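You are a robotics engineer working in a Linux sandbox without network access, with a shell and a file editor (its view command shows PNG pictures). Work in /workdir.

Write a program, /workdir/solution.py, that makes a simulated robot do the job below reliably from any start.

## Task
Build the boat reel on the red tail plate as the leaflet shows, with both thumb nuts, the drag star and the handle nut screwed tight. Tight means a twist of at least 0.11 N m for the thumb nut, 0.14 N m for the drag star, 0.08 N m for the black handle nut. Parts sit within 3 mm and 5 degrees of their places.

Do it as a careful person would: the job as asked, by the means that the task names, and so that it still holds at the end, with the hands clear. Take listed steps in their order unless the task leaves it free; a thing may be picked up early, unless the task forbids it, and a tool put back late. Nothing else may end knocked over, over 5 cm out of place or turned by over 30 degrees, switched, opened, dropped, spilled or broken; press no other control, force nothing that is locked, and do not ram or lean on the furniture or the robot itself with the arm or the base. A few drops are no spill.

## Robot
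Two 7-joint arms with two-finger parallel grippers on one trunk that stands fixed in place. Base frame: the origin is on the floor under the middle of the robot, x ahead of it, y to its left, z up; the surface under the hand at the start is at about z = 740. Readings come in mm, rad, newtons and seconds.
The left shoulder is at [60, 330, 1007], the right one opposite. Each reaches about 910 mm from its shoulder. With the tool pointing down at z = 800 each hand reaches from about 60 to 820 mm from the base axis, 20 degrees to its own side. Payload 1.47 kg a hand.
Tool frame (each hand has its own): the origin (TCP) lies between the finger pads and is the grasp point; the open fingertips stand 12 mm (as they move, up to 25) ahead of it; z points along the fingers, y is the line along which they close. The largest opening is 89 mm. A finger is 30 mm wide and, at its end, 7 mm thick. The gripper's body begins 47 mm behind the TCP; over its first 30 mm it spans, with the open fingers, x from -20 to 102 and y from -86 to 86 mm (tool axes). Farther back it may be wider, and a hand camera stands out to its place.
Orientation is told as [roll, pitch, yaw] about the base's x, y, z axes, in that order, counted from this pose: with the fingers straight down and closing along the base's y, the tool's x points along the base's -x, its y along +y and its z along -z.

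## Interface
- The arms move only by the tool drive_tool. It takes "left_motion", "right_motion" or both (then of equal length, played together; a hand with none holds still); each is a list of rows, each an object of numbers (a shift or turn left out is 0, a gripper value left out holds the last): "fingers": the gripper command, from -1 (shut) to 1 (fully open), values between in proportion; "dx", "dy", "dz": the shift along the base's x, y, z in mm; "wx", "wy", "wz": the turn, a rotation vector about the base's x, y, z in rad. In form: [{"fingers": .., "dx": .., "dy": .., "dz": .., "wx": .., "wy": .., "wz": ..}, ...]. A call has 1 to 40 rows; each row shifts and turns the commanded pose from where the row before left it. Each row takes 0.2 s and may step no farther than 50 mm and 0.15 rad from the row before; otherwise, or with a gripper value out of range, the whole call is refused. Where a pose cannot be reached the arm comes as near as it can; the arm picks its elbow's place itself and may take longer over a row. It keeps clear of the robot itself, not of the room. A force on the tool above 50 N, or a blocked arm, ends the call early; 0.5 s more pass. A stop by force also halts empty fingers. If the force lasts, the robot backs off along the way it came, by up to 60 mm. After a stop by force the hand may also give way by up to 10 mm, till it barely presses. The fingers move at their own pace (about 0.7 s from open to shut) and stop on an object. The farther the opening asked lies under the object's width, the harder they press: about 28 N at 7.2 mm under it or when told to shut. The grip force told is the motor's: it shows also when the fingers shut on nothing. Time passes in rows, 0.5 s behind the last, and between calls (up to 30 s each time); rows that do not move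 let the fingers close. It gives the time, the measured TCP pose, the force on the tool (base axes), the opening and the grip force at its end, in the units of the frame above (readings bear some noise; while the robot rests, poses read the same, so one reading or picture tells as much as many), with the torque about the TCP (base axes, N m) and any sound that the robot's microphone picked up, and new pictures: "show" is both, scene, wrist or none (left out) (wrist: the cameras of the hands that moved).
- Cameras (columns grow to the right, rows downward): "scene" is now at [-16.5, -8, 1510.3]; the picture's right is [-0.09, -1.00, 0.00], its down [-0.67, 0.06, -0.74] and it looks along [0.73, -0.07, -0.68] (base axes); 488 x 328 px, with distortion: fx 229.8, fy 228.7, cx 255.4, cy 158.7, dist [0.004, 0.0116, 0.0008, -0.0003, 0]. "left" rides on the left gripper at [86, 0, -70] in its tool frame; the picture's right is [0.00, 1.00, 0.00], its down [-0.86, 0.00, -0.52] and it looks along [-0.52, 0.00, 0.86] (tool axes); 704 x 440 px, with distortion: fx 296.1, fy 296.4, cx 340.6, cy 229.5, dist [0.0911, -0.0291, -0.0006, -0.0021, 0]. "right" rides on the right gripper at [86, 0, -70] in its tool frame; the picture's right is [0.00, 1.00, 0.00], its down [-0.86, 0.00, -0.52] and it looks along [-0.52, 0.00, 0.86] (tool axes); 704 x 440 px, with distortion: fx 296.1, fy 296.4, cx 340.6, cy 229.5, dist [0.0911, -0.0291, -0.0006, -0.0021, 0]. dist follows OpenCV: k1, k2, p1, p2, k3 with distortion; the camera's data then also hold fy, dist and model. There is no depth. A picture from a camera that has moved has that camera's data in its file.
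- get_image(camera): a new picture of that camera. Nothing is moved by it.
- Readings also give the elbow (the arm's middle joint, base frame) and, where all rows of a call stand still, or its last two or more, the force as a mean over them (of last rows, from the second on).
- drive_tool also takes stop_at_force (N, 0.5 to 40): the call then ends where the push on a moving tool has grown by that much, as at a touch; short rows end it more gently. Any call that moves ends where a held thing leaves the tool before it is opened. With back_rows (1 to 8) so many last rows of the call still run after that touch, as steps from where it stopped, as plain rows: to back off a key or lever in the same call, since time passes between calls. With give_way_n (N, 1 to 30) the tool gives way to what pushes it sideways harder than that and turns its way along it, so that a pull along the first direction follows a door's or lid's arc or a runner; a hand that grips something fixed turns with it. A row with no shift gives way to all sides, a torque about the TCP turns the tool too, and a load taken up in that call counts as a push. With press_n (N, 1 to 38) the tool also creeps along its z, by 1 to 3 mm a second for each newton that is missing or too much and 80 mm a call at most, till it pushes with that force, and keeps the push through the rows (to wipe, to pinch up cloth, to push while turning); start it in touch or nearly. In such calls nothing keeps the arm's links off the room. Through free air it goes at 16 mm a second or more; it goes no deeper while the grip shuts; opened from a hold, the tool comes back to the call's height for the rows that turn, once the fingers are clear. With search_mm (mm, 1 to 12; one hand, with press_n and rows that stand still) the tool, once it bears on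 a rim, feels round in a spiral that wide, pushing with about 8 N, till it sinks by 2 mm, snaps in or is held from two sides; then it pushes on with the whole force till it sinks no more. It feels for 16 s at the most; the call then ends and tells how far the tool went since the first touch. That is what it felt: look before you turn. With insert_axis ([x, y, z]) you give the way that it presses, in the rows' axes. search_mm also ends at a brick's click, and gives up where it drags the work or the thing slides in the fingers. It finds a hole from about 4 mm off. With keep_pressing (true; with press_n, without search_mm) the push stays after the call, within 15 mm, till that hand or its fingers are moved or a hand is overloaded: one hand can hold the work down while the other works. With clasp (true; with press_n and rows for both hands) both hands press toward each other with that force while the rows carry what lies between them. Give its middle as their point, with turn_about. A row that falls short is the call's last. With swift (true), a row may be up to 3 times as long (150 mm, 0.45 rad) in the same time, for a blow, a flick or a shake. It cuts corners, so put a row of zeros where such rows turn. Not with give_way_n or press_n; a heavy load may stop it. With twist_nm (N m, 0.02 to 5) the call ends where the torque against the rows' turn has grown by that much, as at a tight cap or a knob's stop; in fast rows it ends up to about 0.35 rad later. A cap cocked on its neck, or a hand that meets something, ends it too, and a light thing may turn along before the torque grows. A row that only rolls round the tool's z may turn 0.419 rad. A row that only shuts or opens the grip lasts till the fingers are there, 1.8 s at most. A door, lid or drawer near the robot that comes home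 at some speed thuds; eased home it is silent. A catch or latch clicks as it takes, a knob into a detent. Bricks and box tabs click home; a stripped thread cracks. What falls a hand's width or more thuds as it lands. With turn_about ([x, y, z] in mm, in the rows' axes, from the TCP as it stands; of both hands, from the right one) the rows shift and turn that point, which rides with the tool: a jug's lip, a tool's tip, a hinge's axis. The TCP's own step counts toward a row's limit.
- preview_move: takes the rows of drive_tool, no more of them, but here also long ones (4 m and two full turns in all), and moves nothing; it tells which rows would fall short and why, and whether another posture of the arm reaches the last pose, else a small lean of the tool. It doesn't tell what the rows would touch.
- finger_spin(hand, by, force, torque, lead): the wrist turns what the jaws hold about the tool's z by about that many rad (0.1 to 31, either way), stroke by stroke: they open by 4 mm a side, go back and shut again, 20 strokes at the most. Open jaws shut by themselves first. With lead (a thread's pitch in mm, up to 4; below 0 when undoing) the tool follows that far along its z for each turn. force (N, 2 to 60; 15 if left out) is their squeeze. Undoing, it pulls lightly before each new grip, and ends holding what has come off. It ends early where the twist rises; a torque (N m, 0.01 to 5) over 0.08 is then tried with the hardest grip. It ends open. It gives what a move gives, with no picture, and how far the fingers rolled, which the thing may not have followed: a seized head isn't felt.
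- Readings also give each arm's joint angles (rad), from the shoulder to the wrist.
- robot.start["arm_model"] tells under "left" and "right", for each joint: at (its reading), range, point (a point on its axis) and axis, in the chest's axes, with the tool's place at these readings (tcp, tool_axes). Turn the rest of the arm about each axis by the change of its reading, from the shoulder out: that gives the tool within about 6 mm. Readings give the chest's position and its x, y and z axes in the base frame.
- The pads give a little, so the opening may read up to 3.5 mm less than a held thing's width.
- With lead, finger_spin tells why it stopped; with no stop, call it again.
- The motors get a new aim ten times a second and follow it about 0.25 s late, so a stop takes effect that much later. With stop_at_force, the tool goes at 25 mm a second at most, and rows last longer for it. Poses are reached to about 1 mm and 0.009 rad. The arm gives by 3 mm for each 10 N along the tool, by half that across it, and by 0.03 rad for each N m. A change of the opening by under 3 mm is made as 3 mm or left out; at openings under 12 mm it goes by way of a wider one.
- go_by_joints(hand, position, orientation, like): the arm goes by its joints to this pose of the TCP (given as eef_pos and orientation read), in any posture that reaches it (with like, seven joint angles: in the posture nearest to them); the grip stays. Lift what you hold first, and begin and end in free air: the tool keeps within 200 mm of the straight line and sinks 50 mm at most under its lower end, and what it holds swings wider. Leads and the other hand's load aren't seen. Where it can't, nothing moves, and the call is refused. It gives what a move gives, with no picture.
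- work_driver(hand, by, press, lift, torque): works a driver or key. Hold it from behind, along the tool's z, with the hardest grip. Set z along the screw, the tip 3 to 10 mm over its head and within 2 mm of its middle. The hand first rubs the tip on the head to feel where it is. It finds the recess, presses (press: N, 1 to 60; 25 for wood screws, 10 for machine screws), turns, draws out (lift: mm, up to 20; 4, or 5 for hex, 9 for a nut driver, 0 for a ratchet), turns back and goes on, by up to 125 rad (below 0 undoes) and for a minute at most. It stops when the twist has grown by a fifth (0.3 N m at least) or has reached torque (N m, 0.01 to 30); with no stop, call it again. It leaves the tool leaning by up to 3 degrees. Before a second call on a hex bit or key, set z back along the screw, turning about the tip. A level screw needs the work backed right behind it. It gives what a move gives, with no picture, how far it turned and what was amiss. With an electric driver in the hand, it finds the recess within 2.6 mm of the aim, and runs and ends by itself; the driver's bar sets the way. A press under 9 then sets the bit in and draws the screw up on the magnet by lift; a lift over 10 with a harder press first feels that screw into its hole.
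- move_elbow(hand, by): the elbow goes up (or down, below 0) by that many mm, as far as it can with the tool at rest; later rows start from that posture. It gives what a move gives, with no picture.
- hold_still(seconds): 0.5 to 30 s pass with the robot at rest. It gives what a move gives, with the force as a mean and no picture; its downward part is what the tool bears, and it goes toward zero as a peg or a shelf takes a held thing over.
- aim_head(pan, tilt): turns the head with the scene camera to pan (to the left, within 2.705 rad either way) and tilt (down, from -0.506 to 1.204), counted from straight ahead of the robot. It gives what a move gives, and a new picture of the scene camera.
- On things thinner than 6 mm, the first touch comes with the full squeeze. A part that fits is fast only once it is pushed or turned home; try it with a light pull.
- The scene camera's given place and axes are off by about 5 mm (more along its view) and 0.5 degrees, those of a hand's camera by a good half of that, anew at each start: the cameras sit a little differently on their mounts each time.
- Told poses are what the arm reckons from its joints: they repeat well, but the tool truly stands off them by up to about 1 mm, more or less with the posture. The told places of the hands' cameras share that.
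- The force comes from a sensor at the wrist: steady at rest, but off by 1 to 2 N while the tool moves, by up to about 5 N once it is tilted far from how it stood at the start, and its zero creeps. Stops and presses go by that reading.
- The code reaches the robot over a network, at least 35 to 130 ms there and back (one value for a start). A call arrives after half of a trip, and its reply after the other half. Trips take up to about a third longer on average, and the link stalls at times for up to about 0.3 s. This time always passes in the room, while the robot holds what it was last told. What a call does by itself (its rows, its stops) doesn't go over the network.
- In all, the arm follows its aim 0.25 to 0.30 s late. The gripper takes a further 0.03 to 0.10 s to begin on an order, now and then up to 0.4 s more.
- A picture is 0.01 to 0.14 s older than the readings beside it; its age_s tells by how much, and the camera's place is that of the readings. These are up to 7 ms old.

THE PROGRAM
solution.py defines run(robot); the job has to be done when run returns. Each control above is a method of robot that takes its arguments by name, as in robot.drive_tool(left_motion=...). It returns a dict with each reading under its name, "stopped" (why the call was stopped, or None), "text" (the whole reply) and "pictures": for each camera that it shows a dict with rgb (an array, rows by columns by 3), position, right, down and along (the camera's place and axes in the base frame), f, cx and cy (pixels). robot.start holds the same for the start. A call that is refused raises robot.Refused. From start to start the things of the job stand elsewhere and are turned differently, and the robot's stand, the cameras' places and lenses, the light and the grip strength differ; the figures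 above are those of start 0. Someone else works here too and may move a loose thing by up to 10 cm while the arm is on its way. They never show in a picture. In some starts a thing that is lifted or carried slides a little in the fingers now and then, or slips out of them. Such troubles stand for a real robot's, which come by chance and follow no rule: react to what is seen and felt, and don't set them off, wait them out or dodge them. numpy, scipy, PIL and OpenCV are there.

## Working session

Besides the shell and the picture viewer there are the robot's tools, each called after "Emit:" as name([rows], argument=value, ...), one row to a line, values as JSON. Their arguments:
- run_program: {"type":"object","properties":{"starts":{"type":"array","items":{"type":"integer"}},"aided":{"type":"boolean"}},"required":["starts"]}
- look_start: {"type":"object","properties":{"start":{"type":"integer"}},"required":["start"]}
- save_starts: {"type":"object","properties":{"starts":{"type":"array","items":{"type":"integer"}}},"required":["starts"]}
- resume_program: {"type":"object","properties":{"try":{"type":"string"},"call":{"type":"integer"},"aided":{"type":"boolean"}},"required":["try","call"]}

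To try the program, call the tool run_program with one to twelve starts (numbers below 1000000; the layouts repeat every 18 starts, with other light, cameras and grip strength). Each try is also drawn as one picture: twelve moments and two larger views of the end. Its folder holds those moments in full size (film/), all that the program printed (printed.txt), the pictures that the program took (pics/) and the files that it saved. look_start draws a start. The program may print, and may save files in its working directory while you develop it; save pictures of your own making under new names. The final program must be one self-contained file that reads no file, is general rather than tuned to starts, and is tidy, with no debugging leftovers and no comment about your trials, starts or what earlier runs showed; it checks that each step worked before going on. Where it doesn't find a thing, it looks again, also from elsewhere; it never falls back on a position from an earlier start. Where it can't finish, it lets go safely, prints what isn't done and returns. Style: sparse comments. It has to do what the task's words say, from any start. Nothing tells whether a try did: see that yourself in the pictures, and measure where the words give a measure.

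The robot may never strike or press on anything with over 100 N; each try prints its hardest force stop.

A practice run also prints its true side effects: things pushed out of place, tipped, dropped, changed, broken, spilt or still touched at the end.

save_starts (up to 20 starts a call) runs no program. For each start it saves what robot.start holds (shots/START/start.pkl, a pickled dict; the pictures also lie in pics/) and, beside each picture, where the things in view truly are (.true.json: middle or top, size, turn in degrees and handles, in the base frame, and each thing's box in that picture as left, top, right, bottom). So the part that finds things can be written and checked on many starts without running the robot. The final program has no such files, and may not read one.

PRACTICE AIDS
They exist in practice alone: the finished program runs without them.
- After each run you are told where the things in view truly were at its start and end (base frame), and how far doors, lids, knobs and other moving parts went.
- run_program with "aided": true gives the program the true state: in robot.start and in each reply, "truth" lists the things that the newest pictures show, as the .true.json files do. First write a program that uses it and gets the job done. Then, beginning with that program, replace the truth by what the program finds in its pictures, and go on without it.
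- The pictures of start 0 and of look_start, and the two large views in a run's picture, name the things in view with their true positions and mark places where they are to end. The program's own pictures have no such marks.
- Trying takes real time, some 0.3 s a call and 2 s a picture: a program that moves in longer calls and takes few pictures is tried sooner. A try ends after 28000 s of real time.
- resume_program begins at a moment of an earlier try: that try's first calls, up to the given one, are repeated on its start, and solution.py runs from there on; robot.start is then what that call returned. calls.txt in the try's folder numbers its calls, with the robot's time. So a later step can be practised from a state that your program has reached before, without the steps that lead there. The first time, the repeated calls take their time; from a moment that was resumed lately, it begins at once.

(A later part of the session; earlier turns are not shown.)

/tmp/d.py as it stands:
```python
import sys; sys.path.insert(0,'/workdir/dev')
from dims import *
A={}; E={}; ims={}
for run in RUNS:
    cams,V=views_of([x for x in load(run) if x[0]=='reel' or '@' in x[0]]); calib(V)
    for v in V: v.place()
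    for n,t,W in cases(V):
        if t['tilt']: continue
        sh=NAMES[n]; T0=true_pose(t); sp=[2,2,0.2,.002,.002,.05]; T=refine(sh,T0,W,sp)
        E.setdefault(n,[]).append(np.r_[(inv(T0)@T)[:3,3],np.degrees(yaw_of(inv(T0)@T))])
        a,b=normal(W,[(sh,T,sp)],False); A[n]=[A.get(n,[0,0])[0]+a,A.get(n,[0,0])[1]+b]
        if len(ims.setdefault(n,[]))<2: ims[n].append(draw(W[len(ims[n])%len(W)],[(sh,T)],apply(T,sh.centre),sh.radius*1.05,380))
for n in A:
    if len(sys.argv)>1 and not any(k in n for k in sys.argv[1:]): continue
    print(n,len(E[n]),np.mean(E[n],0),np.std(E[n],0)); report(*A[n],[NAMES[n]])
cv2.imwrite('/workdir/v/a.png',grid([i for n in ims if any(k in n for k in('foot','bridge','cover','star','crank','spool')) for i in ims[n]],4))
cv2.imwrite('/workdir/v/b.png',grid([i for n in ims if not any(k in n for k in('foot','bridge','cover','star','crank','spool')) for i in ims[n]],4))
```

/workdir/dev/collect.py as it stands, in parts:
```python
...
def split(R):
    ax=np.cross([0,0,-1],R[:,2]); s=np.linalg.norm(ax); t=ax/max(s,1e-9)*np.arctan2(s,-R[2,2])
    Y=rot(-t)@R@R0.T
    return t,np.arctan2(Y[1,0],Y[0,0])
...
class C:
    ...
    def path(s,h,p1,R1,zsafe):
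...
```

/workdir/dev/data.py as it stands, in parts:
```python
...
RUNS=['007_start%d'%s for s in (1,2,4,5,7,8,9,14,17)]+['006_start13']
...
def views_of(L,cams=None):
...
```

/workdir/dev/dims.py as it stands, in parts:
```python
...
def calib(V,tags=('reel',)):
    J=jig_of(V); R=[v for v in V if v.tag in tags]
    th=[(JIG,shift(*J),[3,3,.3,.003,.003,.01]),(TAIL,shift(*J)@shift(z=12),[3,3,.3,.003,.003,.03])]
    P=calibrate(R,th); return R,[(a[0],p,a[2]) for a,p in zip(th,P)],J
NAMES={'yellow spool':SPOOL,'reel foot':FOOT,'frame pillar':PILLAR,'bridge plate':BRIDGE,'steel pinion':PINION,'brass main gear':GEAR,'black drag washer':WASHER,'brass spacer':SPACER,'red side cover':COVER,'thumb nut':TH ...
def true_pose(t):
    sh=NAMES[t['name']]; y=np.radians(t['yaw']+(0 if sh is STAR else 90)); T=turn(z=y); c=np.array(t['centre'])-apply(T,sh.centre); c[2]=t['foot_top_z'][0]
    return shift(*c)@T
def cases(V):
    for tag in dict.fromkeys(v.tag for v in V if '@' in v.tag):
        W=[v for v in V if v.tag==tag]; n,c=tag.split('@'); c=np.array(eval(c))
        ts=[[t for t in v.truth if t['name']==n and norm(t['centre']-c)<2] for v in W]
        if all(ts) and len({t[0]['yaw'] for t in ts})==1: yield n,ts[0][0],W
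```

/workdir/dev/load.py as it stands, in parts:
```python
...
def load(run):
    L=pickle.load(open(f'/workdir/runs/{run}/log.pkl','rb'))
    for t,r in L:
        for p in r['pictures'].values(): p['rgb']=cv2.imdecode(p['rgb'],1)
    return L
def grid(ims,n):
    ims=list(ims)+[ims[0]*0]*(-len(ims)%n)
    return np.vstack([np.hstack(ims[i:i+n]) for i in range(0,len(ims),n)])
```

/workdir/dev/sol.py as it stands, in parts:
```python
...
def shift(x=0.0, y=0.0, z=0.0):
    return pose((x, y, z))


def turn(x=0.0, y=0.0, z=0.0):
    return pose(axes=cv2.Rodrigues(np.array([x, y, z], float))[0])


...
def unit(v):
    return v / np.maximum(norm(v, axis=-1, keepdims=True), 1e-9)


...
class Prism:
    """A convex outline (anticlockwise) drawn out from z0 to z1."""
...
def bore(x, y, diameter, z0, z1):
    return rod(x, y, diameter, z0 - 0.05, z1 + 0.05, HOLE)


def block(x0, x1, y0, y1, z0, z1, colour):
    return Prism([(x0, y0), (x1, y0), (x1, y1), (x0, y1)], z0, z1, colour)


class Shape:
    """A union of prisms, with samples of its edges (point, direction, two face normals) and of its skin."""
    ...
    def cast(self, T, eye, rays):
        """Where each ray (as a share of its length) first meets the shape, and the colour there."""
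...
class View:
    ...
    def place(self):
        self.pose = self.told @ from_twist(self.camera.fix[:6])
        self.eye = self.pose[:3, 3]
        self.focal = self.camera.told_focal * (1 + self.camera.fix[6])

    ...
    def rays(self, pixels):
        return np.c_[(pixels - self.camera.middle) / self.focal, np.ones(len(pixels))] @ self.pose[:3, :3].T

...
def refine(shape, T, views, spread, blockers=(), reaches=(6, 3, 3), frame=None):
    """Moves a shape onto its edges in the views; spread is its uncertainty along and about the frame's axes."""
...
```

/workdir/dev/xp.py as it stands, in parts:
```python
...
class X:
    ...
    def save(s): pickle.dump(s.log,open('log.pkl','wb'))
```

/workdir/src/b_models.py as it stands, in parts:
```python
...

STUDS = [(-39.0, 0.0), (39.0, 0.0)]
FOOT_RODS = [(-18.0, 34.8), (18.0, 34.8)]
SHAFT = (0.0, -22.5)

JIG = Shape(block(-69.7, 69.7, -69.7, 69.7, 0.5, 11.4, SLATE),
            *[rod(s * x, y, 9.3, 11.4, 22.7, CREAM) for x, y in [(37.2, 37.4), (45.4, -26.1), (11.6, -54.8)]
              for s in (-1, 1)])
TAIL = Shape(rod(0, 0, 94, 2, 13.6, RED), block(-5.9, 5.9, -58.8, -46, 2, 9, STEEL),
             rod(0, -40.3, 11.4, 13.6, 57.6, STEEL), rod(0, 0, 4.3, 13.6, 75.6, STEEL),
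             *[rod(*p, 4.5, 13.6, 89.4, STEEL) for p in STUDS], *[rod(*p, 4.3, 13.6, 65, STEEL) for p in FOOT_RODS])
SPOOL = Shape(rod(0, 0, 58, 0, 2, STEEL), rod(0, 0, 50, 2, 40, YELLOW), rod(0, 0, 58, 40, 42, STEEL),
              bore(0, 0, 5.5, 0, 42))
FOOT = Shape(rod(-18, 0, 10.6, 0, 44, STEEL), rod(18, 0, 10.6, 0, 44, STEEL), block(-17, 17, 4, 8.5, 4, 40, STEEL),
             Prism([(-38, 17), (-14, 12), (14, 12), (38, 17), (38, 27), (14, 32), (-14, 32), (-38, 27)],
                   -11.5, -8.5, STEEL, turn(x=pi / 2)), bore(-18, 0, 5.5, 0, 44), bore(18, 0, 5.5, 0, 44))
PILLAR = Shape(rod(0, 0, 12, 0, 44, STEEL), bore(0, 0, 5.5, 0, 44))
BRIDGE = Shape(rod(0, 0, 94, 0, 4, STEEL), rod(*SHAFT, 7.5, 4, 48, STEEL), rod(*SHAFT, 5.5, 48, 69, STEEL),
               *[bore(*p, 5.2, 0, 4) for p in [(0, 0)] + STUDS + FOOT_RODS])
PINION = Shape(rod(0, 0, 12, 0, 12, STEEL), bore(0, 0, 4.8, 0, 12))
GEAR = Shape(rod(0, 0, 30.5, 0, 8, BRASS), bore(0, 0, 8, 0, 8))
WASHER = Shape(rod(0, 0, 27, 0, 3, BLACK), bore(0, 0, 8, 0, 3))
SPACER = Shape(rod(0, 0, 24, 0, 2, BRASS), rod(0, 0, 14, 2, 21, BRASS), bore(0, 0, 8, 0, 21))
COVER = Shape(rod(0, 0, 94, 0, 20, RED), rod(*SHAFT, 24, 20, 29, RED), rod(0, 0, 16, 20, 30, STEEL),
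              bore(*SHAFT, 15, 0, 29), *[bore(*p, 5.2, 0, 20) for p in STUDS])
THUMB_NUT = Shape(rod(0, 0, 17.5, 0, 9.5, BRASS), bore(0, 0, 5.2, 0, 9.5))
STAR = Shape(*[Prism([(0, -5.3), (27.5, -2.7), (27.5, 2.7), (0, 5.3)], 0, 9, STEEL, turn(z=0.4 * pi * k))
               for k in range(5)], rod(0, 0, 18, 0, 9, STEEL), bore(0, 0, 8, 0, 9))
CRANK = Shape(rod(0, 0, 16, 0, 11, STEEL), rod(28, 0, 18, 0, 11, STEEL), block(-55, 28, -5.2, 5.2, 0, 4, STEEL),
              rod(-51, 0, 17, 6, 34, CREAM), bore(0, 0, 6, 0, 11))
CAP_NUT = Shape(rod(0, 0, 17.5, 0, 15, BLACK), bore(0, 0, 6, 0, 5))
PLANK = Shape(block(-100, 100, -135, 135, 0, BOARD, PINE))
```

View /workdir/v/b.png

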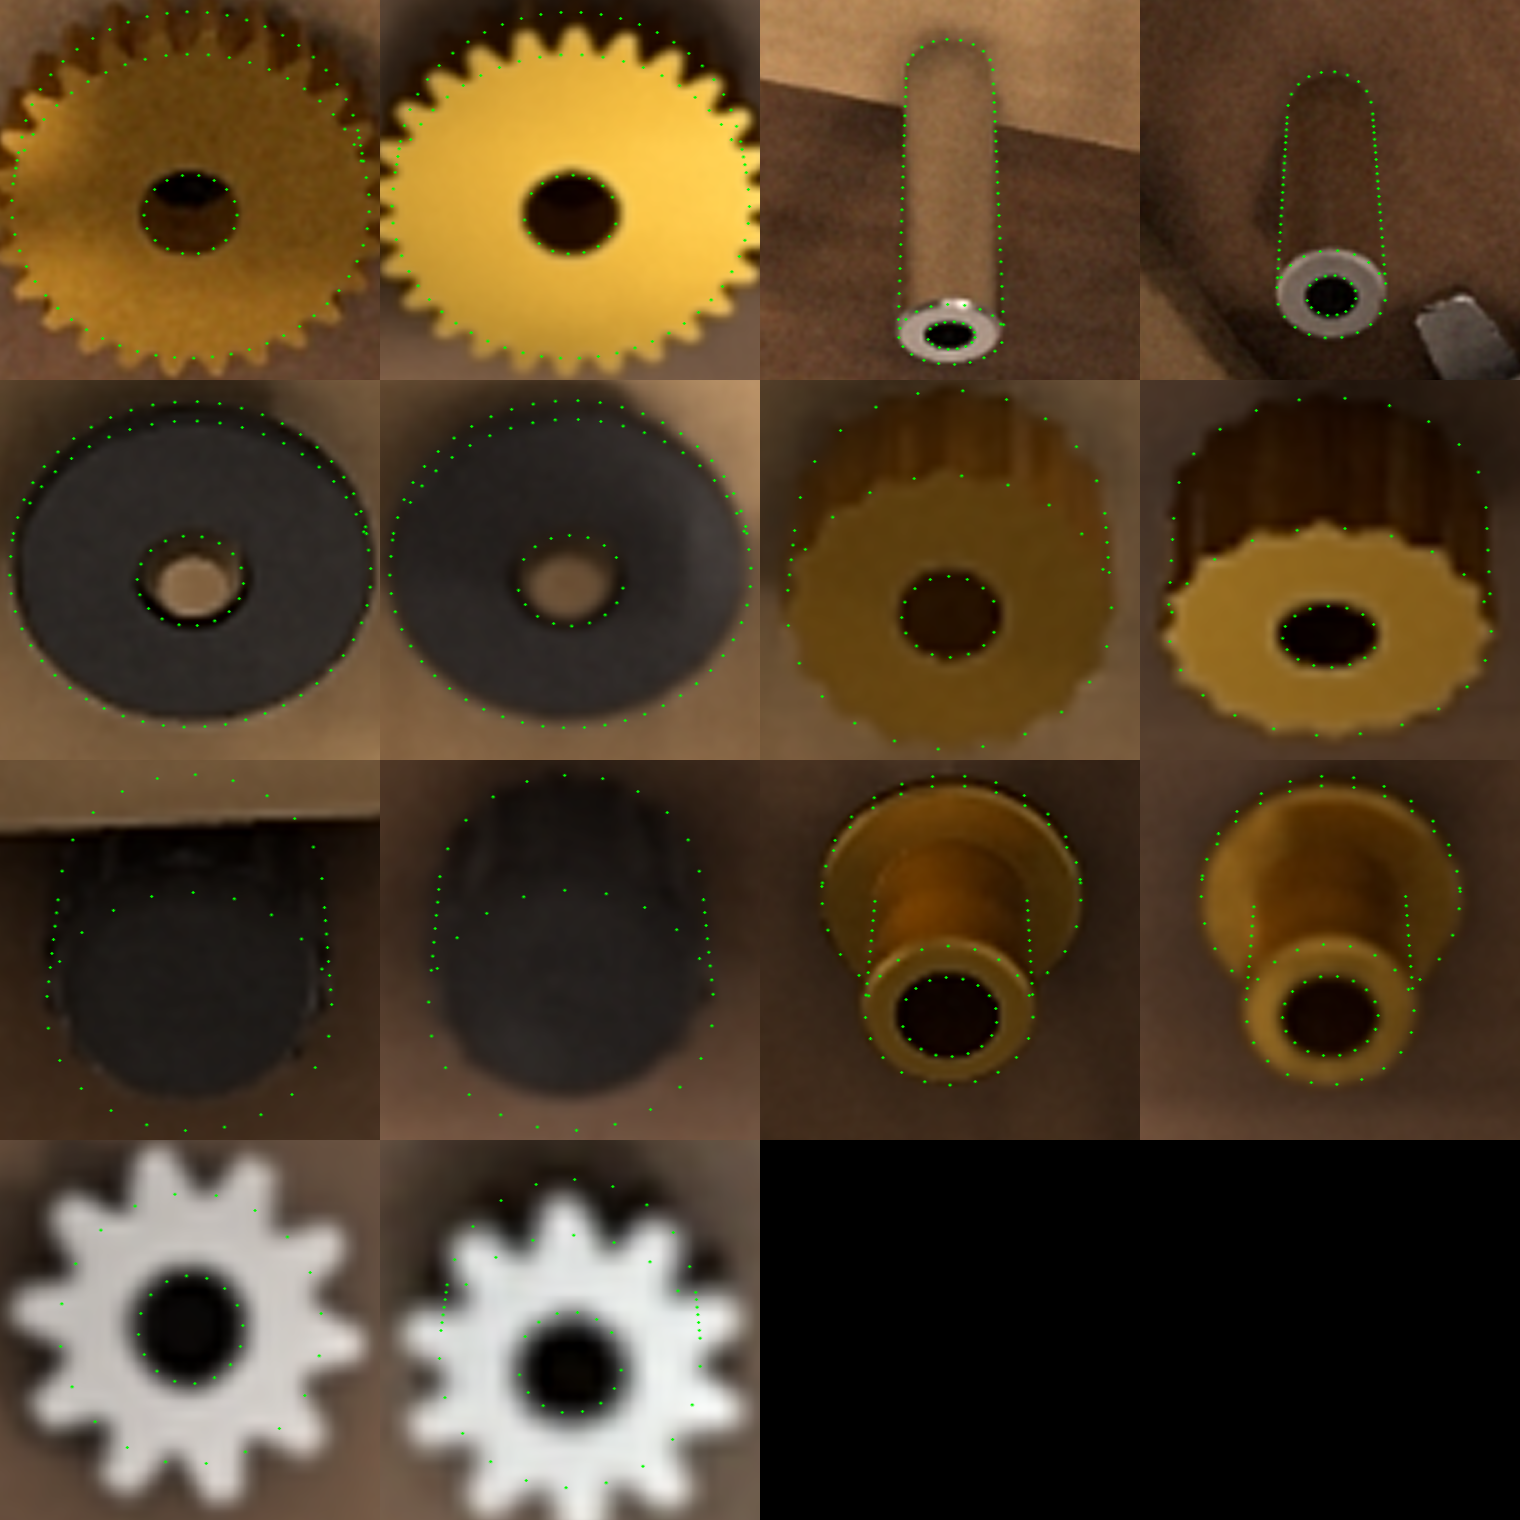

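```bash
cd /workdir; python - <<'E'
import re
s=open('src/b_models.py').read()
i=s.index('STUDS =')
s=s[:i]+'''STUDS = [(-39.0, 0.0), (39.0, 0.0)]
FOOT_RODS = [(-18.0, 34.6), (18.0, 34.6)]
SHAFT = (0.0, -23.0)

JIG = Shape(block(-69.7, 69.7, -69.7, 69.7, 0.5, 11.4, SLATE),
            *[rod(s * x, y, 9.3, 11.4, 22.7, CREAM) for x, y in [(37.2, 37.4), (45.4, -26.1), (11.6, -54.8)]
              for s in (-1, 1)])
TAIL = Shape(rod(0, 0, 94, 2, 13.6, RED), block(-5.9, 5.9, -58.8, -46, 2, 9, STEEL),
             rod(0, -40, 11, 13.6, 57.6, STEEL), rod(0, 0, 4.3, 13.6, 75.6, STEEL),
             *[rod(*p, 4.5, 13.6, 89.4, STEEL) for p in STUDS], *[rod(*p, 4.3, 13.6, 65, STEEL) for p in FOOT_RODS])
SPOOL = Shape(rod(0, 0, 58.4, 0.5, 2, STEEL), rod(0, 0, 50.6, 2, 40.5, YELLOW), rod(0, 0, 58.4, 40.5, 42, STEEL),
              bore(0, 0, 7, 0.5, 42))
FOOT = Shape(rod(-18, 0, 10.6, 0, 44, STEEL), rod(18, 0, 10.6, 0, 44, STEEL), block(-17, 17, 4, 8.5, 4, 40, STEEL),
             Prism([(-38, 18), (-28, 14.8), (-12, 13), (12, 13), (28, 14.8), (38, 18),
                    (38, 26), (28, 29.2), (12, 31), (-12, 31), (-28, 29.2), (-38, 26)], -11.5, -8.5, STEEL, turn(x=pi / 2)),
             bore(-18, 0, 5.1, 0, 44), bore(18, 0, 5.1, 0, 44))
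PILLAR = Shape(rod(0, 0, 11.8, 0, 43.7, STEEL), bore(0, 0, 5.1, 0, 43.7))
BRIDGE = Shape(rod(0, 0, 94, 0.8, 3.6, STEEL), rod(*SHAFT, 7.5, 3.6, 48, STEEL), rod(*SHAFT, 5.5, 48, 69, STEEL),
               *[bore(*p, 4.8, 0.8, 3.6) for p in [(0, 0)] + STUDS + FOOT_RODS])
PINION = Shape(rod(0, 0, 13.2, 0, 12, STEEL), bore(0, 0, 4.8, 0, 12))
GEAR = Shape(rod(0, 0, 31.6, 0, 8, BRASS), bore(0, 0, 8, 0, 8))
WASHER = Shape(rod(0, 0, 26.8, 0.3, 2.6, BLACK), bore(0, 0, 8, 0.3, 2.6))
SPACER = Shape(rod(0, 0, 24.2, 0, 2, BRASS), rod(0, 0, 14.2, 2, 21, BRASS), bore(0, 0, 8, 0, 21))
COVER = Shape(rod(0, 0, 93.6, 0, 19.6, RED), rod(*SHAFT, 24.3, 19.6, 28.5, RED), rod(0, 3.5, 16, 19.6, 30, STEEL),
              bore(*SHAFT, 15, 0, 28.5), *[bore(*p, 4.8, 0, 19.6) for p in STUDS])
THUMB_NUT = Shape(rod(0, 0, 17.6, 0, 9.5, BRASS), bore(0, 0, 4.9, 0, 9.5))
STAR = Shape(*[Prism([(0, -5.5), (27.5, -2.9), (27.5, 2.9), (0, 5.5)], 0.3, 8.7, STEEL, turn(z=0.4 * pi * k))
               for k in range(5)], rod(0, 0, 18.6, 0.3, 8.7, STEEL), bore(0, 0, 8, 0.3, 8.7))
CRANK = Shape(rod(0, 0, 16, 0, 10.4, STEEL), rod(28, 0, 18, 0, 11, STEEL), block(-55, 28, -5.2, 5.2, 0, 4.6, STEEL),
              rod(-51, 0, 17, 6, 33.5, CREAM), bore(0, 0, 6, 0, 10.4))
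CAP_NUT = Shape(rod(0, 0, 17.2, 0, 14.6, BLACK), bore(0, 0, 6, 0, 5))
PLANK = Shape(block(-100, 100, -135, 135, 0, BOARD, PINE))
'''
open('src/b_models.py','w').write(s)
E
cat > /tmp/e.py <<'E'
import sys; sys.path.insert(0,'/workdir/dev')
from dims import *
cams,V=views_of([x for x in load(sys.argv[1]) if x[0] in('survey','park')])
S=[v for v in V if v.tag=='survey']
ims=[v.rgb[:,:,::-1] for v in S]
cv2.imwrite('/workdir/v/a.png',grid([cv2.resize(i,None,fx=.75,fy=.75,interpolation=cv2.INTER_AREA) for i in ims[:12]],3))
E
python /tmp/e.py 007_start4; python /tmp/d.py > /tmp/d.txt; grep -A7 -E "cover|black handle|pinion" /tmp/d.txt | head -40; python /tmp/e.py 007_start4
```

```text
red side cover 8 [-0.02  0.1  -0.07  0.08] [0.44 0.99 0.14 0.34]
 c3 x 0.0+0.02 y 0.0+0.04 D 93.7-0.24 z 0.0-0.06..19.6+0.08
 c3 x 0.0-0.03 y -23.0-0.13 D 24.4+0.16 z 19.6+0.00..28.5-0.38
 c0 x 0.0+0.04 y 3.5+0.18 D 16.1+0.51 z 19.6-0.00..30.0+0.14
 c9 x 0.0-0.01 y -23.0-0.34 D 15.1-0.01 z -0.1+0.00..28.6-0.13
 c9 x -39.0-0.20 y 0.0+0.11 D 4.8-0.09 z -0.1+0.00..19.7+0.30
 c9 x 39.0+0.18 y 0.0+0.13 D 4.8-0.25 z -0.1+0.00..19.7+0.10
thumb nut 18 [-0.53 -0.49 -0.02  0.  ] [0.61 0.9  0.12 0.17]
--
black handle nut 7 [-0.09 -0.89 -0.08 -0.01] [0.83 0.74 0.04 0.15]
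 c2 x 0.0+0.00 y 0.0+0.01 D 17.3-0.16 z 0.0-0.29..14.6-0.86
 c9 x 0.0+0.00 y 0.0+0.00 D 6.1+0.00 z -0.1+0.00..5.0+0.00
crank handle 9 [-0.12  0.26  0.02  0.1 ] [0.64 0.97 0.21 0.29]
 c0 x 0.0-0.29 y 0.0+0.02 D 16.1-0.17 z 0.0+0.01..10.4-0.73
 c0 x 28.0+0.35 y 0.0+0.05 D 18.1-0.44 z 0.0-0.36..11.0-0.00
 c0 x -13.5+0.00 y 0.0-0.07 X 83.0+0.00 Y 10.4+0.26 z 0.0+0.55..4.6+0.56
 c5 x -51.0+0.25 y 0.0-0.09 D 17.1-0.11 z 6.0+0.13..33.5-0.71
--
steel pinion 9 [ 0.36  0.09 -0.   -0.12] [0.51 0.8  0.06 0.14]
 c0 x 0.0+0.04 y 0.0-0.01 D 13.3+0.35 z 0.0-0.24..12.0+0.07
 c9 x 0.0-0.05 y 0.0+0.01 D 4.8-0.08 z -0.1+0.00..12.1+0.07
reel foot 6 [-0.21  0.12 -0.49  0.07] [0.64 0.41 0.16 0.23]
 c0 x -18.0-0.05 y -0.0+0.09 D 10.7+0.14 z 0.0+0.37..44.0-0.32
 c0 x 18.0+0.01 y -0.0+0.02 D 10.7+0.06 z 0.0+0.18..44.0-0.21
 c0 x 0.0-0.00 y 6.2-0.18 X 34.0+0.75 Y 4.5-0.72 z 4.0+0.27..40.0-0.30
 c0 x 0.0+0.02 y 10.0-0.16 D 76.0-0.36 z 13.0+0.31..31.0-0.42
```

View /workdir/v/a.png

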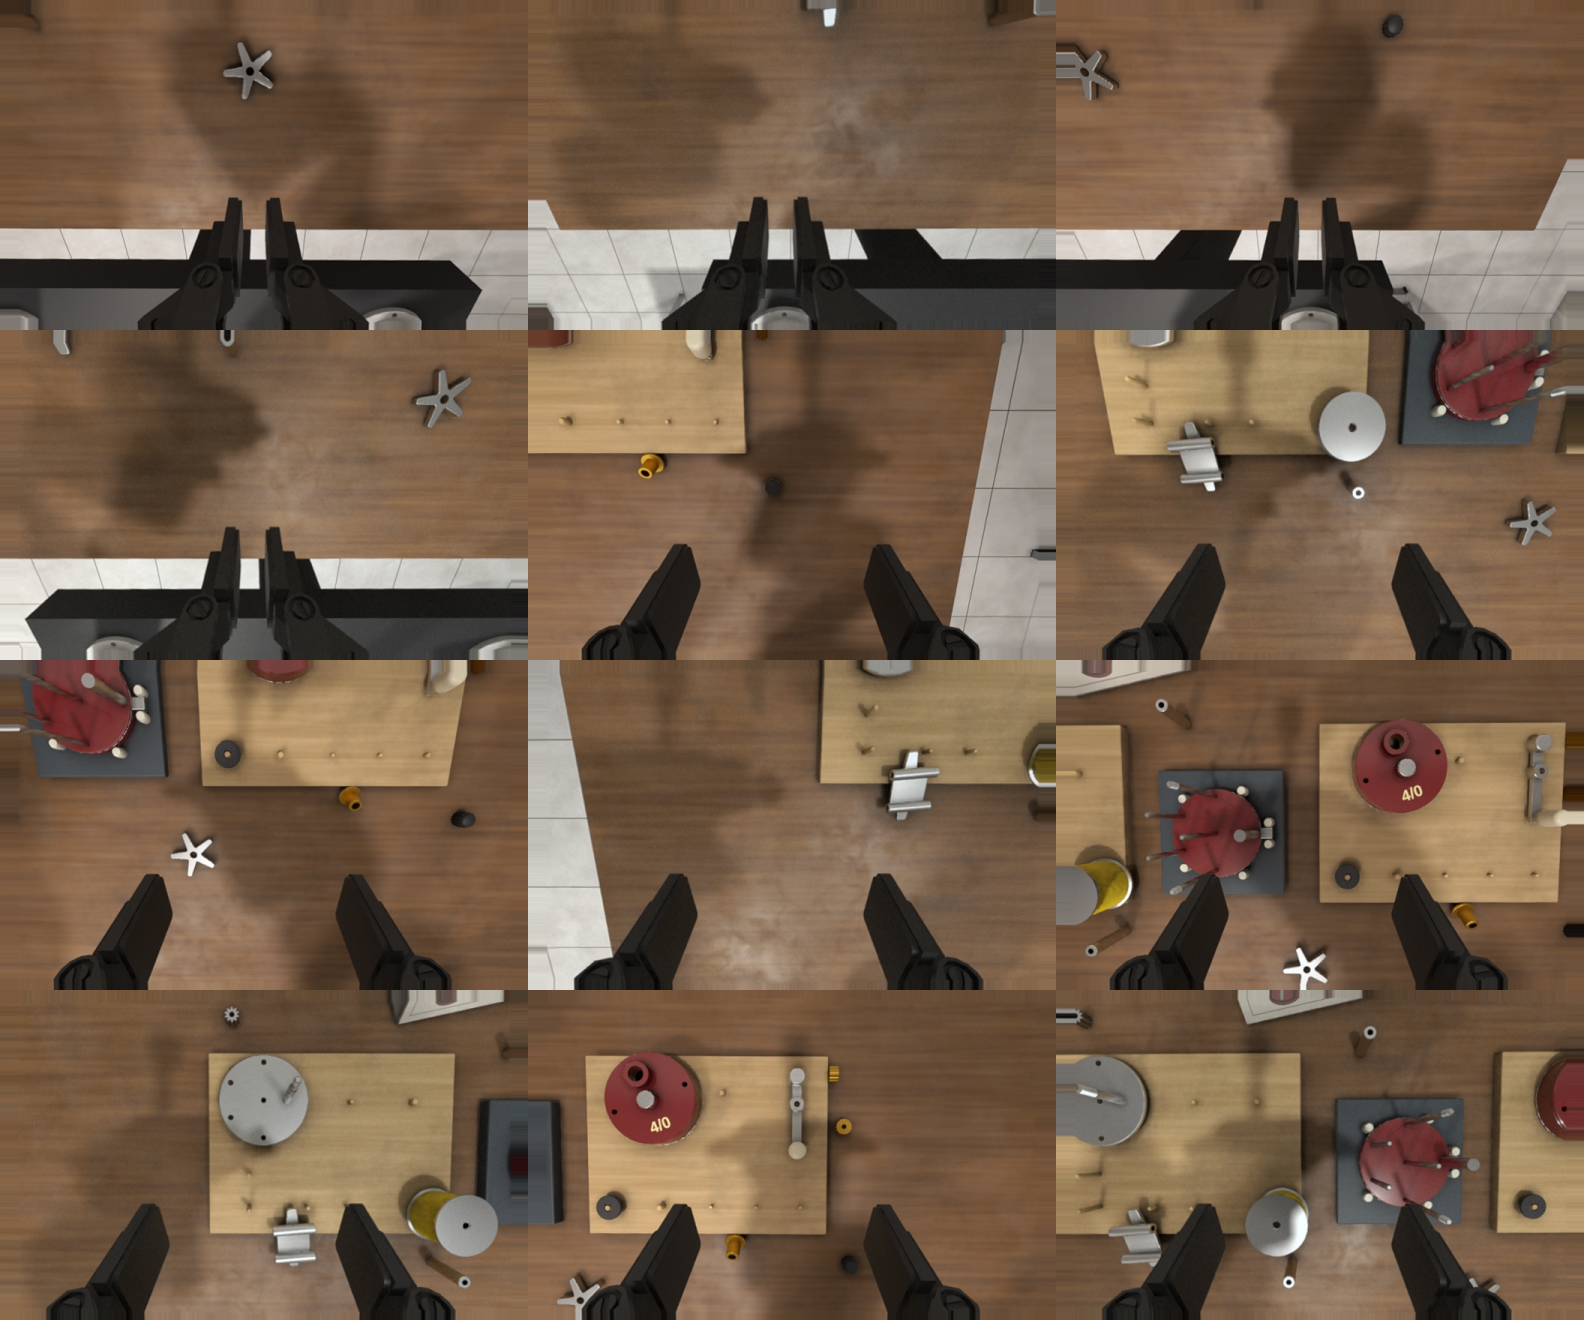

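```bash
cd /workdir; python - <<'E'
s=open('src/b_models.py').read()
s=s.replace("rod(0, 0, 17.2, 0, 14.6, BLACK)","rod(0, 0, 17.2, 0, 14.3, BLACK)").replace("rod(0, 0, 13.2, 0, 12, STEEL)","rod(0, 0, 13.4, 0, 12, STEEL)").replace("rod(0, 3.5, 16, 19.6","rod(0, 3.7, 16.4, 19.6")
open('src/b_models.py','w').write(s)
E
cat > /tmp/f.py <<'E'
import sys,time; sys.path.insert(0,'/workdir/dev')
from dims import *
OUT={}
for run in RUNS:
    cams,V=views_of(load(run)); R,th,J=calib(V)
    for v in V: v.place()
    fit={}
    for n,t,W in cases(V):
        if t['tilt']: continue
        sh=NAMES[n]; fit[n,tuple(t['centre'])]=(sh,refine(sh,true_pose(t),W,[2,2,0.2,.002,.002,.05]))
    rows=[]
    for k,v in enumerate(V):
        if v.tag=='park': continue
        items=[(a,b) for a,b,_ in th]; bad=[]
        for t in v.truth:
            key=(t['name'],tuple(t['centre']))
            if key in fit: items.append(fit[key])
            elif 'board' in t['name']: pass
            elif t['name'] in NAMES: bad.append(t)
        B={t['name']:t for w in V for t in w.truth if 'board' in t['name']}
        for t in B.values(): items.append((PLANK,shift(*t['centre'][:2],740)@turn(z=np.radians(t['yaw']+90))))
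        px=np.mgrid[0:440:2,0:704:2].reshape(2,-1)[::-1].T.astype(float); rays=v.rays(px)
        d=(740-v.eye[2])/rays[:,2]; X=v.eye+rays*d[:,None]; col=np.where((d>0)&(X[:,0]>J[0]-350)&(X[:,0]<J[0]+140)&(abs(X[:,1]-J[1])<600),WALNUT,-1); d=np.where(d>0,d,np.inf)
        top=np.zeros(len(d),int)
        for sh,T in items+v.fingers:
            dd,cc=sh.cast(T,v.eye,rays); m=dd<d; d[m]=dd[m]; col[m]=cc[m] if sh is not FINGER else -1
        X=v.eye+rays*np.minimum(d,1e4)[:,None]; Z=X[:,2].reshape(220,352).astype(np.float32); flat=(cv2.dilate(Z,np.ones((3,3)))-cv2.erode(Z,np.ones((3,3)))).ravel()<0.2
        for t in bad: col[norm(np.cross(unit(rays),np.array(t['centre'])-v.eye),axis=1)<norm(t['size'])/2+3]=-1
        C=col.reshape(220,352).astype(np.float32); ok=(cv2.dilate(C,np.ones((3,3)))==cv2.erode(C,np.ones((3,3))))&v.camera.valid[::2,::2]&(C>=0); ok=ok.ravel()
        rgb=cv2.GaussianBlur(v.rgb.astype(np.float32),None,0.8)[::2,::2].reshape(-1,3)
        keep=ok&((col<PINE)|(col==HOLE)|(np.random.rand(len(col))<0.08))
        rows.append(np.c_[rgb[keep],col[keep],flat[keep],np.full(keep.sum(),k),np.full(keep.sum(),v.hand=='left'),np.full(keep.sum(),v.tag=='survey')].astype(np.float32))
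    OUT[run]=np.concatenate(rows); print(run,len(OUT[run]),flush=True)
pickle.dump(OUT,open('/tmp/colours.pkl','wb'))
E
time python /tmp/f.py
```

```text
007_start1 504471
007_start2 504147
007_start4 495088
007_start5 482654
007_start7 516399
007_start8 429026
007_start9 520081
007_start14 506840
007_start17 430802
006_start13 639743
real	1m35.474s
user	2m55.886s
sys	0m1.789s
```

```bash
cd /workdir; python -c "import matplotlib" ; cat > /tmp/g.py <<'E'
import pickle,numpy as np,cv2
np.set_printoptions(precision=2,suppress=True,linewidth=200)
O=pickle.load(open('/tmp/colours.pkl','rb'))
names='STEEL BRASS BLACK RED YELLOW CREAM SLATE PINE WALNUT HOLE'.split()
def feat(rgb):
    L=np.log(rgb+6); return np.c_[L[:,0]-L[:,1],L[:,2]-L[:,1],L.mean(1)]
A=[]
for run,D in O.items():
    F=feat(D[:,:3])
    for h in(0,1):
        m=D[:,6]==h; w=np.median(F[m&(D[:,3]==8)&(D[:,7]==1)],0); p=np.median(F[m&(D[:,3]==7)&(D[:,7]==1)],0); s=np.median(F[m&(D[:,3]==0)&(D[:,4]==1)],0)
        per=[np.median(F[m&(D[:,3]==8)&(D[:,5]==k)],0) for k in np.unique(D[m,5]) if (m&(D[:,3]==8)&(D[:,5]==k)).sum()>300]
        print(run,h,'wal',w,np.std(per,0),'pine',p-w,'steel',s-w)
        A.append(np.c_[F[m]-w,D[m,3:]])
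A=np.concatenate(A); np.save('/tmp/feat.npy',A)
ims=[]
for c in range(10):
  for fl in (1,0):
    X=A[(A[:,3]==c)&(A[:,4]==fl)]
    if len(X)>50: print(names[c],fl,len(X),np.median(X[:,:3],0),X[:,:3].std(0))
def H(X,i,j,r):
    h=np.histogram2d(X[:,j],X[:,i],(150,190),r)[0]; h=np.log1p(h/max(h.sum(),1)*3e5); im=cv2.applyColorMap(np.clip(h*28,0,255).astype(np.uint8),cv2.COLORMAP_INFERNO)
    return im
rows=[]
for sel in ([(0,1),(0,0),(1,1),(1,0),(2,1),(2,0),(7,1),(8,1)],[(3,1),(3,0),(4,0),(5,1),(5,0),(6,1),(9,1),(7,0)]):
  for i,j,r in((0,1,[(-1.5,1),(-.8,1.1)]),(1,2,[(-2.2,1.8),(-1.5,1)])):
    row=[]
    for c,fl in sel:
        im=H(A[(A[:,3]==c)&(A[:,4]==fl)],i,j,r); x0=int(-r[1][0]/(r[1][1]-r[1][0])*190); y0=int(-r[0][0]/(r[0][1]-r[0][0])*150)
        im[y0,:]=90; im[:,x0]=90; im[0]=255; im[:,0]=255; cv2.putText(im,names[c]+str(fl),(3,14),0,.45,(255,255,255)); row.append(im)
    rows.append(np.hstack(row))
cv2.imwrite('v/a.png',np.vstack(rows))
E
python /tmp/g.py
```

```text
007_start1 0 wal [ 0.33 -0.34  4.35] [0.01 0.02 0.12] pine [-0.09 -0.03  0.4 ] steel [-0.24  0.25  0.37]
007_start1 1 wal [ 0.37 -0.35  4.46] [0.01 0.02 0.08] pine [-0.08 -0.05  0.35] steel [-0.24  0.25  0.43]
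007_start2 0 wal [ 0.33 -0.32  4.5 ] [0.02 0.03 0.16] pine [-0.09 -0.03  0.46] steel [-0.24  0.25  0.42]
007_start2 1 wal [ 0.28 -0.28  4.6 ] [0.01 0.02 0.08] pine [-0.08 -0.05  0.32] steel [-0.24  0.24  0.39]
007_start4 0 wal [ 0.28 -0.29  4.48] [0.01 0.02 0.18] pine [-0.09 -0.03  0.47] steel [-0.24  0.25  0.42]
007_start4 1 wal [ 0.24 -0.27  4.55] [0.01 0.02 0.07] pine [-0.08 -0.05  0.34] steel [-0.24  0.24  0.48]
007_start5 0 wal [ 0.29 -0.31  4.5 ] [0.01 0.02 0.09] pine [-0.09 -0.03  0.41] steel [-0.24  0.25  0.34]
007_start5 1 wal [ 0.26 -0.28  4.49] [0.01 0.02 0.08] pine [-0.08 -0.04  0.36] steel [-0.24  0.25  0.47]
007_start7 0 wal [ 0.29 -0.31  4.57] [0.01 0.02 0.17] pine [-0.09 -0.03  0.45] steel [-0.25  0.26  0.39]
007_start7 1 wal [ 0.32 -0.31  4.41] [0.01 0.02 0.13] pine [-0.08 -0.05  0.42] steel [-0.24  0.25  0.42]
007_start8 0 wal [ 0.24 -0.21  4.62] [0.01 0.02 0.13] pine [-0.09 -0.02  0.5 ] steel [-0.24  0.24  0.38]
007_start8 1 wal [ 0.22 -0.19  4.53] [0.01 0.02 0.13] pine [-0.07 -0.05  0.41] steel [-0.23  0.23  0.36]
007_start9 0 wal [ 0.29 -0.33  4.46] [0.01 0.02 0.16] pine [-0.09 -0.03  0.46] steel [-0.24  0.26  0.39]
007_start9 1 wal [ 0.35 -0.32  4.72] [0.01 0.02 0.1 ] pine [-0.08 -0.05  0.38] steel [-0.24  0.24  0.37]
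007_start14 0 wal [ 0.33 -0.29  4.47] [0.01 0.02 0.11] pine [-0.09 -0.03  0.48] steel [-0.24  0.25  0.42]
007_start14 1 wal [ 0.28 -0.27  4.46] [0.01 0.02 0.1 ] pine [-0.08 -0.05  0.41] steel [-0.24  0.25  0.48]
007_start17 0 wal [ 0.27 -0.27  4.54] [0.01 0.02 0.11] pine [-0.09 -0.04  0.44] steel [-0.24  0.24  0.31]
007_start17 1 wal [ 0.3  -0.28  4.41] [0.01 0.02 0.09] pine [-0.08 -0.05  0.37] steel [-0.24  0.24  0.41]
006_start13 0 wal [ 0.25 -0.21  4.71] [0.01 0.02 0.14] pine [-0.08 -0.03  0.38] steel [-0.24  0.25  0.49]
006_start13 1 wal [ 0.12 -0.21  4.58] [0.01 0.02 0.09] pine [-0.08 -0.04  0.41] steel [-0.24  0.24  0.41]
STEEL 1 609280 [-0.24  0.24  0.42] [0.02 0.03 0.3 ]
STEEL 0 281080 [-0.09  0.15 -0.12] [0.2  0.14 0.44]
BRASS 1 50258 [ 0.02 -0.78  0.01] [0.08 0.23 0.36]
BRASS 0 40121 [ 0.18 -0.98 -0.74] [0.13 0.39 0.51]
BLACK 1 42414 [-0.24  0.27 -0.48] [0.02 0.03 0.24]
BLACK 0 10928 [-0.19  0.22 -0.97] [0.06 0.06 0.43]
RED 1 861590 [ 0.39  0.26 -0.25] [0.21 0.05 0.32]
RED 0 199999 [ 0.33  0.2  -0.61] [0.26 0.14 0.42]
YELLOW 0 72853 [-0.07 -1.   -0.37] [0.02 0.2  0.21]
CREAM 1 28325 [-0.22  0.17  0.74] [0.03 0.04 0.21]
CREAM 0 49024 [-0.17  0.1   0.18] [0.04 0.06 0.33]
SLATE 1 879148 [-0.3   0.31 -0.17] [0.02 0.02 0.25]
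SLATE 0 92527 [-0.25  0.27 -0.77] [0.06 0.05 0.4 ]
PINE 1 531257 [-0.08 -0.04  0.36] [0.02 0.02 0.24]
PINE 0 17854 [-0.04 -0.07 -0.29] [0.03 0.04 0.4 ]
WALNUT 1 1245727 [-0.    0.   -0.03] [0.03 0.05 0.25]
HOLE 1 16866 [ 0.1  -0.01 -1.5 ] [0.3  0.28 0.77]Traceback (most recent call last):
  File "<string>", line 1, in <module>
    import matplotlib
ModuleNotFoundError: No module named 'matplotlib'
```

View /workdir/v/a.png

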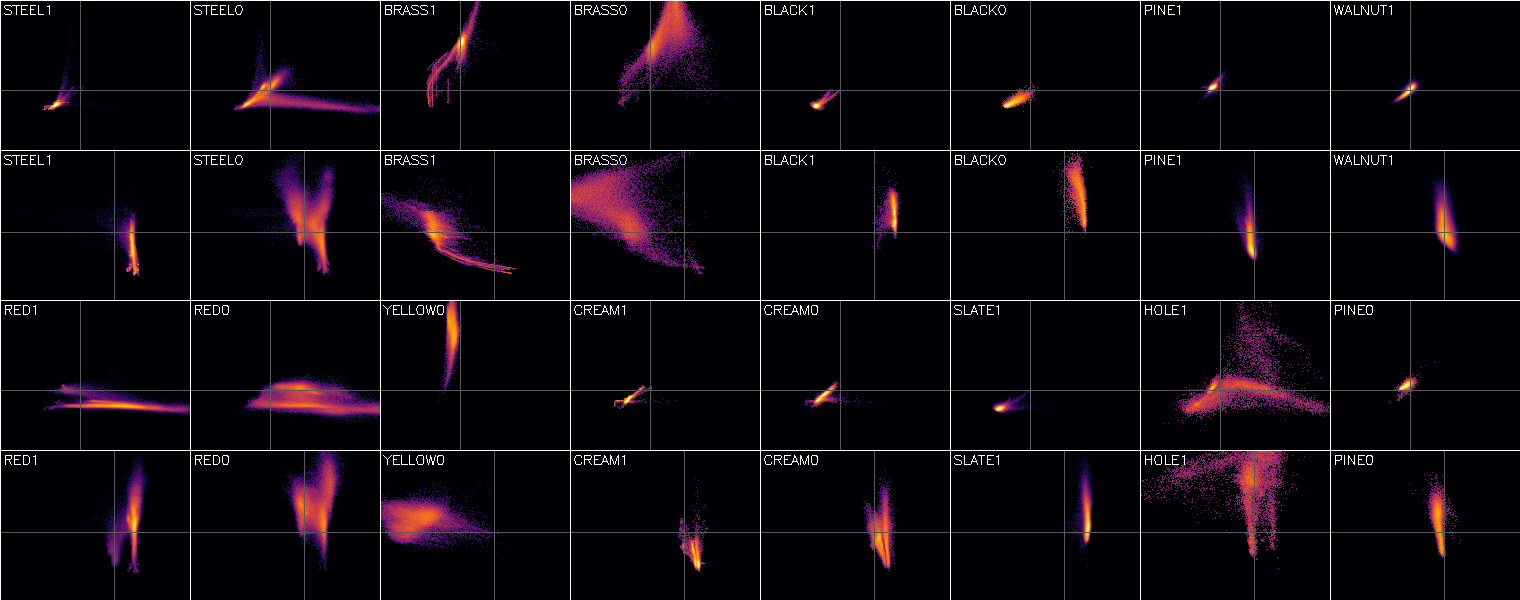

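```bash
cd /workdir; python - <<'E'
import json,glob
for s in range(18):
    T={}
    for f in glob.glob(f'shots/{s}/pics/*.true.json')+glob.glob(f'shots/{s}/*.true.json'):
        d=json.load(open(f)); d=d if isinstance(d,list) else d.get('things',d)
        for t in d: T[t['name']]=t
    if s==0: print(list(T))
    print(s,*['%s %s %s y%s|'%(n[:7],t['centre'],t['size'],t['yaw']) for n,t in T.items() if any(k in n for k in('board','leaf','jig'))])
E
grep -E "tilt [1-9]|==" alltrue.txt | cut -c1-110 | sed 's/== start \([0-9]*\).*/== \1/'
cat > /tmp/e.py <<'E'
import sys; sys.path.insert(0,'/workdir/dev')
from dims import *
ims=[]
for r in ('007_start4','007_start9'):
    cams,V=views_of([x for x in load(r) if x[0] in('survey',)])
    ims+=[v.rgb[:,:,::-1] for v in V][12:16]+[load(r)[0][1]['pictures']['scene']['rgb'][:,:,::-1]]
    print([t for v in V for t in v.truth if 'leaf' in t['name']][:1])
cv2.imwrite('/workdir/v/a.png',grid([cv2.resize(i,(528,330),interpolation=cv2.INTER_AREA) for i in ims],3))
E
python /tmp/e.py
```

```text
['yellow spool', 'frame pillar', 'reel foot', 'bridge plate', 'steel pinion', 'brass main gear', 'black drag washer', 'brass spacer', 'red side cover', 'crank handle', 'thumb nut', 'drag star', 'black handle nut', 'drive board']
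0 drive b [710.0, -195.0, 751.0] [270.0, 200.0, 23.0] y-90.0|
1 frame b [610.0, 195.0, 758.0] [270.0, 200.0, 36.0] y-90.0|
2
3 frame b [710.0, 245.0, 758.0] [270.0, 200.0, 36.0] y-90.0|
4 drive b [660.0, -245.0, 751.0] [270.0, 200.0, 23.0] y-90.0|
5 drive b [610.0, -295.0, 751.0] [270.0, 200.0, 23.0] y-90.0|
6 frame b [660.0, 245.0, 758.0] [270.0, 200.0, 36.0] y-90.0|
7
8 drive b [610.0, -145.0, 751.0] [270.0, 200.0, 23.0] y-90.0|
9
10 drive b [610.0, -295.0, 751.0] [270.0, 200.0, 23.0] y-90.0|
11 frame b [610.0, 195.0, 758.0] [270.0, 200.0, 36.0] y-90.0|
12 frame b [677.0, 133.0, 758.0] [270.0, 200.0, 36.0] y-90.0|
13 frame b [618.0, 189.0, 758.0] [270.0, 200.0, 36.0] y-89.0|
14 frame b [610.0, 195.0, 758.0] [270.0, 200.0, 36.0] y-90.0|
15 drive b [665.0, -137.0, 751.0] [270.0, 200.0, 23.0] y-88.0|
16
17 frame b [612.0, 203.0, 758.0] [270.0, 200.0, 36.0] y-88.0|
== 0
    reel foot          [648, 147, 752] [17, 76, 44] yaw -90.0 tilt 112 [734.0, 769.0] 
== 1
    reel foot          [478, 256, 748] [17, 76, 44] yaw 177.0 tilt 90 [740.0, 757.0] 
== 2
    drag star          [554, -274, 750] [52, 54, 9] yaw -164.0 tilt 18 [736.0, 764.0] 
    reel foot          [751, 205, 760] [17, 76, 44] yaw 1.0 tilt 90 [752.0, 769.0] 
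== 3
    brass spacer       [729, -95, 755] [24, 24, 21] yaw -156.0 tilt 33 [737.0, 773.0] 
== 4
    brass spacer       [545, -275, 755] [24, 24, 21] yaw 151.0 tilt 31 [738.0, 772.0] 
    reel foot          [553, 287, 759] [17, 76, 44] yaw -180.0 tilt 89 [739.0, 778.0] 
    thumb nut          [741, -385, 749] [18, 18, 10] yaw -180.0 tilt 90 [736.0, 761.0] 
== 5
    brass spacer       [599, -444, 755] [24, 24, 21] yaw 98.0 tilt 33 [739.0, 772.0] 
    yellow spool       [489, 335, 768] [58, 58, 42] yaw -134.0 tilt 15 [737.0, 799.0] 
== 6
== 7
    black handle nut   [549, -459, 749] [18, 18, 16] yaw -95.0 tilt 90 [738.0, 760.0] 
== 8
    red side cover     [752, -183, 761] [94, 94, 30] yaw -91.0 tilt 8 [740.0, 783.0] 
== 9
    black handle nut   [578, -330, 748] [18, 18, 16] yaw -170.0 tilt 164 [737.0, 759.0] 
    thumb nut          [724, -439, 749] [18, 18, 10] yaw -175.0 tilt 90 [738.0, 759.0] 
== 10
== 11
    drag star          [496, -304, 750] [52, 54, 9] yaw 96.0 tilt 17 [737.0, 763.0] 
== 12
== 13
    reel foot          [490, 35, 748] [17, 76, 44] yaw -78.0 tilt 90 [740.0, 757.0] 
== 14
    brass spacer       [483, -322, 749] [24, 24, 21] yaw -93.0 tilt 105 [733.0, 766.0] 
== 15
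    red side cover     [559, -303, 761] [94, 94, 30] yaw -8.0 tilt 8 [738.0, 785.0] 
== 16
    drag star          [718, -183, 754] [52, 54, 9] yaw -132.0 tilt 23 [735.0, 772.0] 
== 17
    brass main gear    [686, 67, 754] [32, 32, 8] yaw 131.0 tilt 44 [736.0, 772.0] 
    red side cover     [681, -179, 765] [94, 94, 30] yaw 93.0 tilt 13 [736.0, 795.0] 
[]
[]
```

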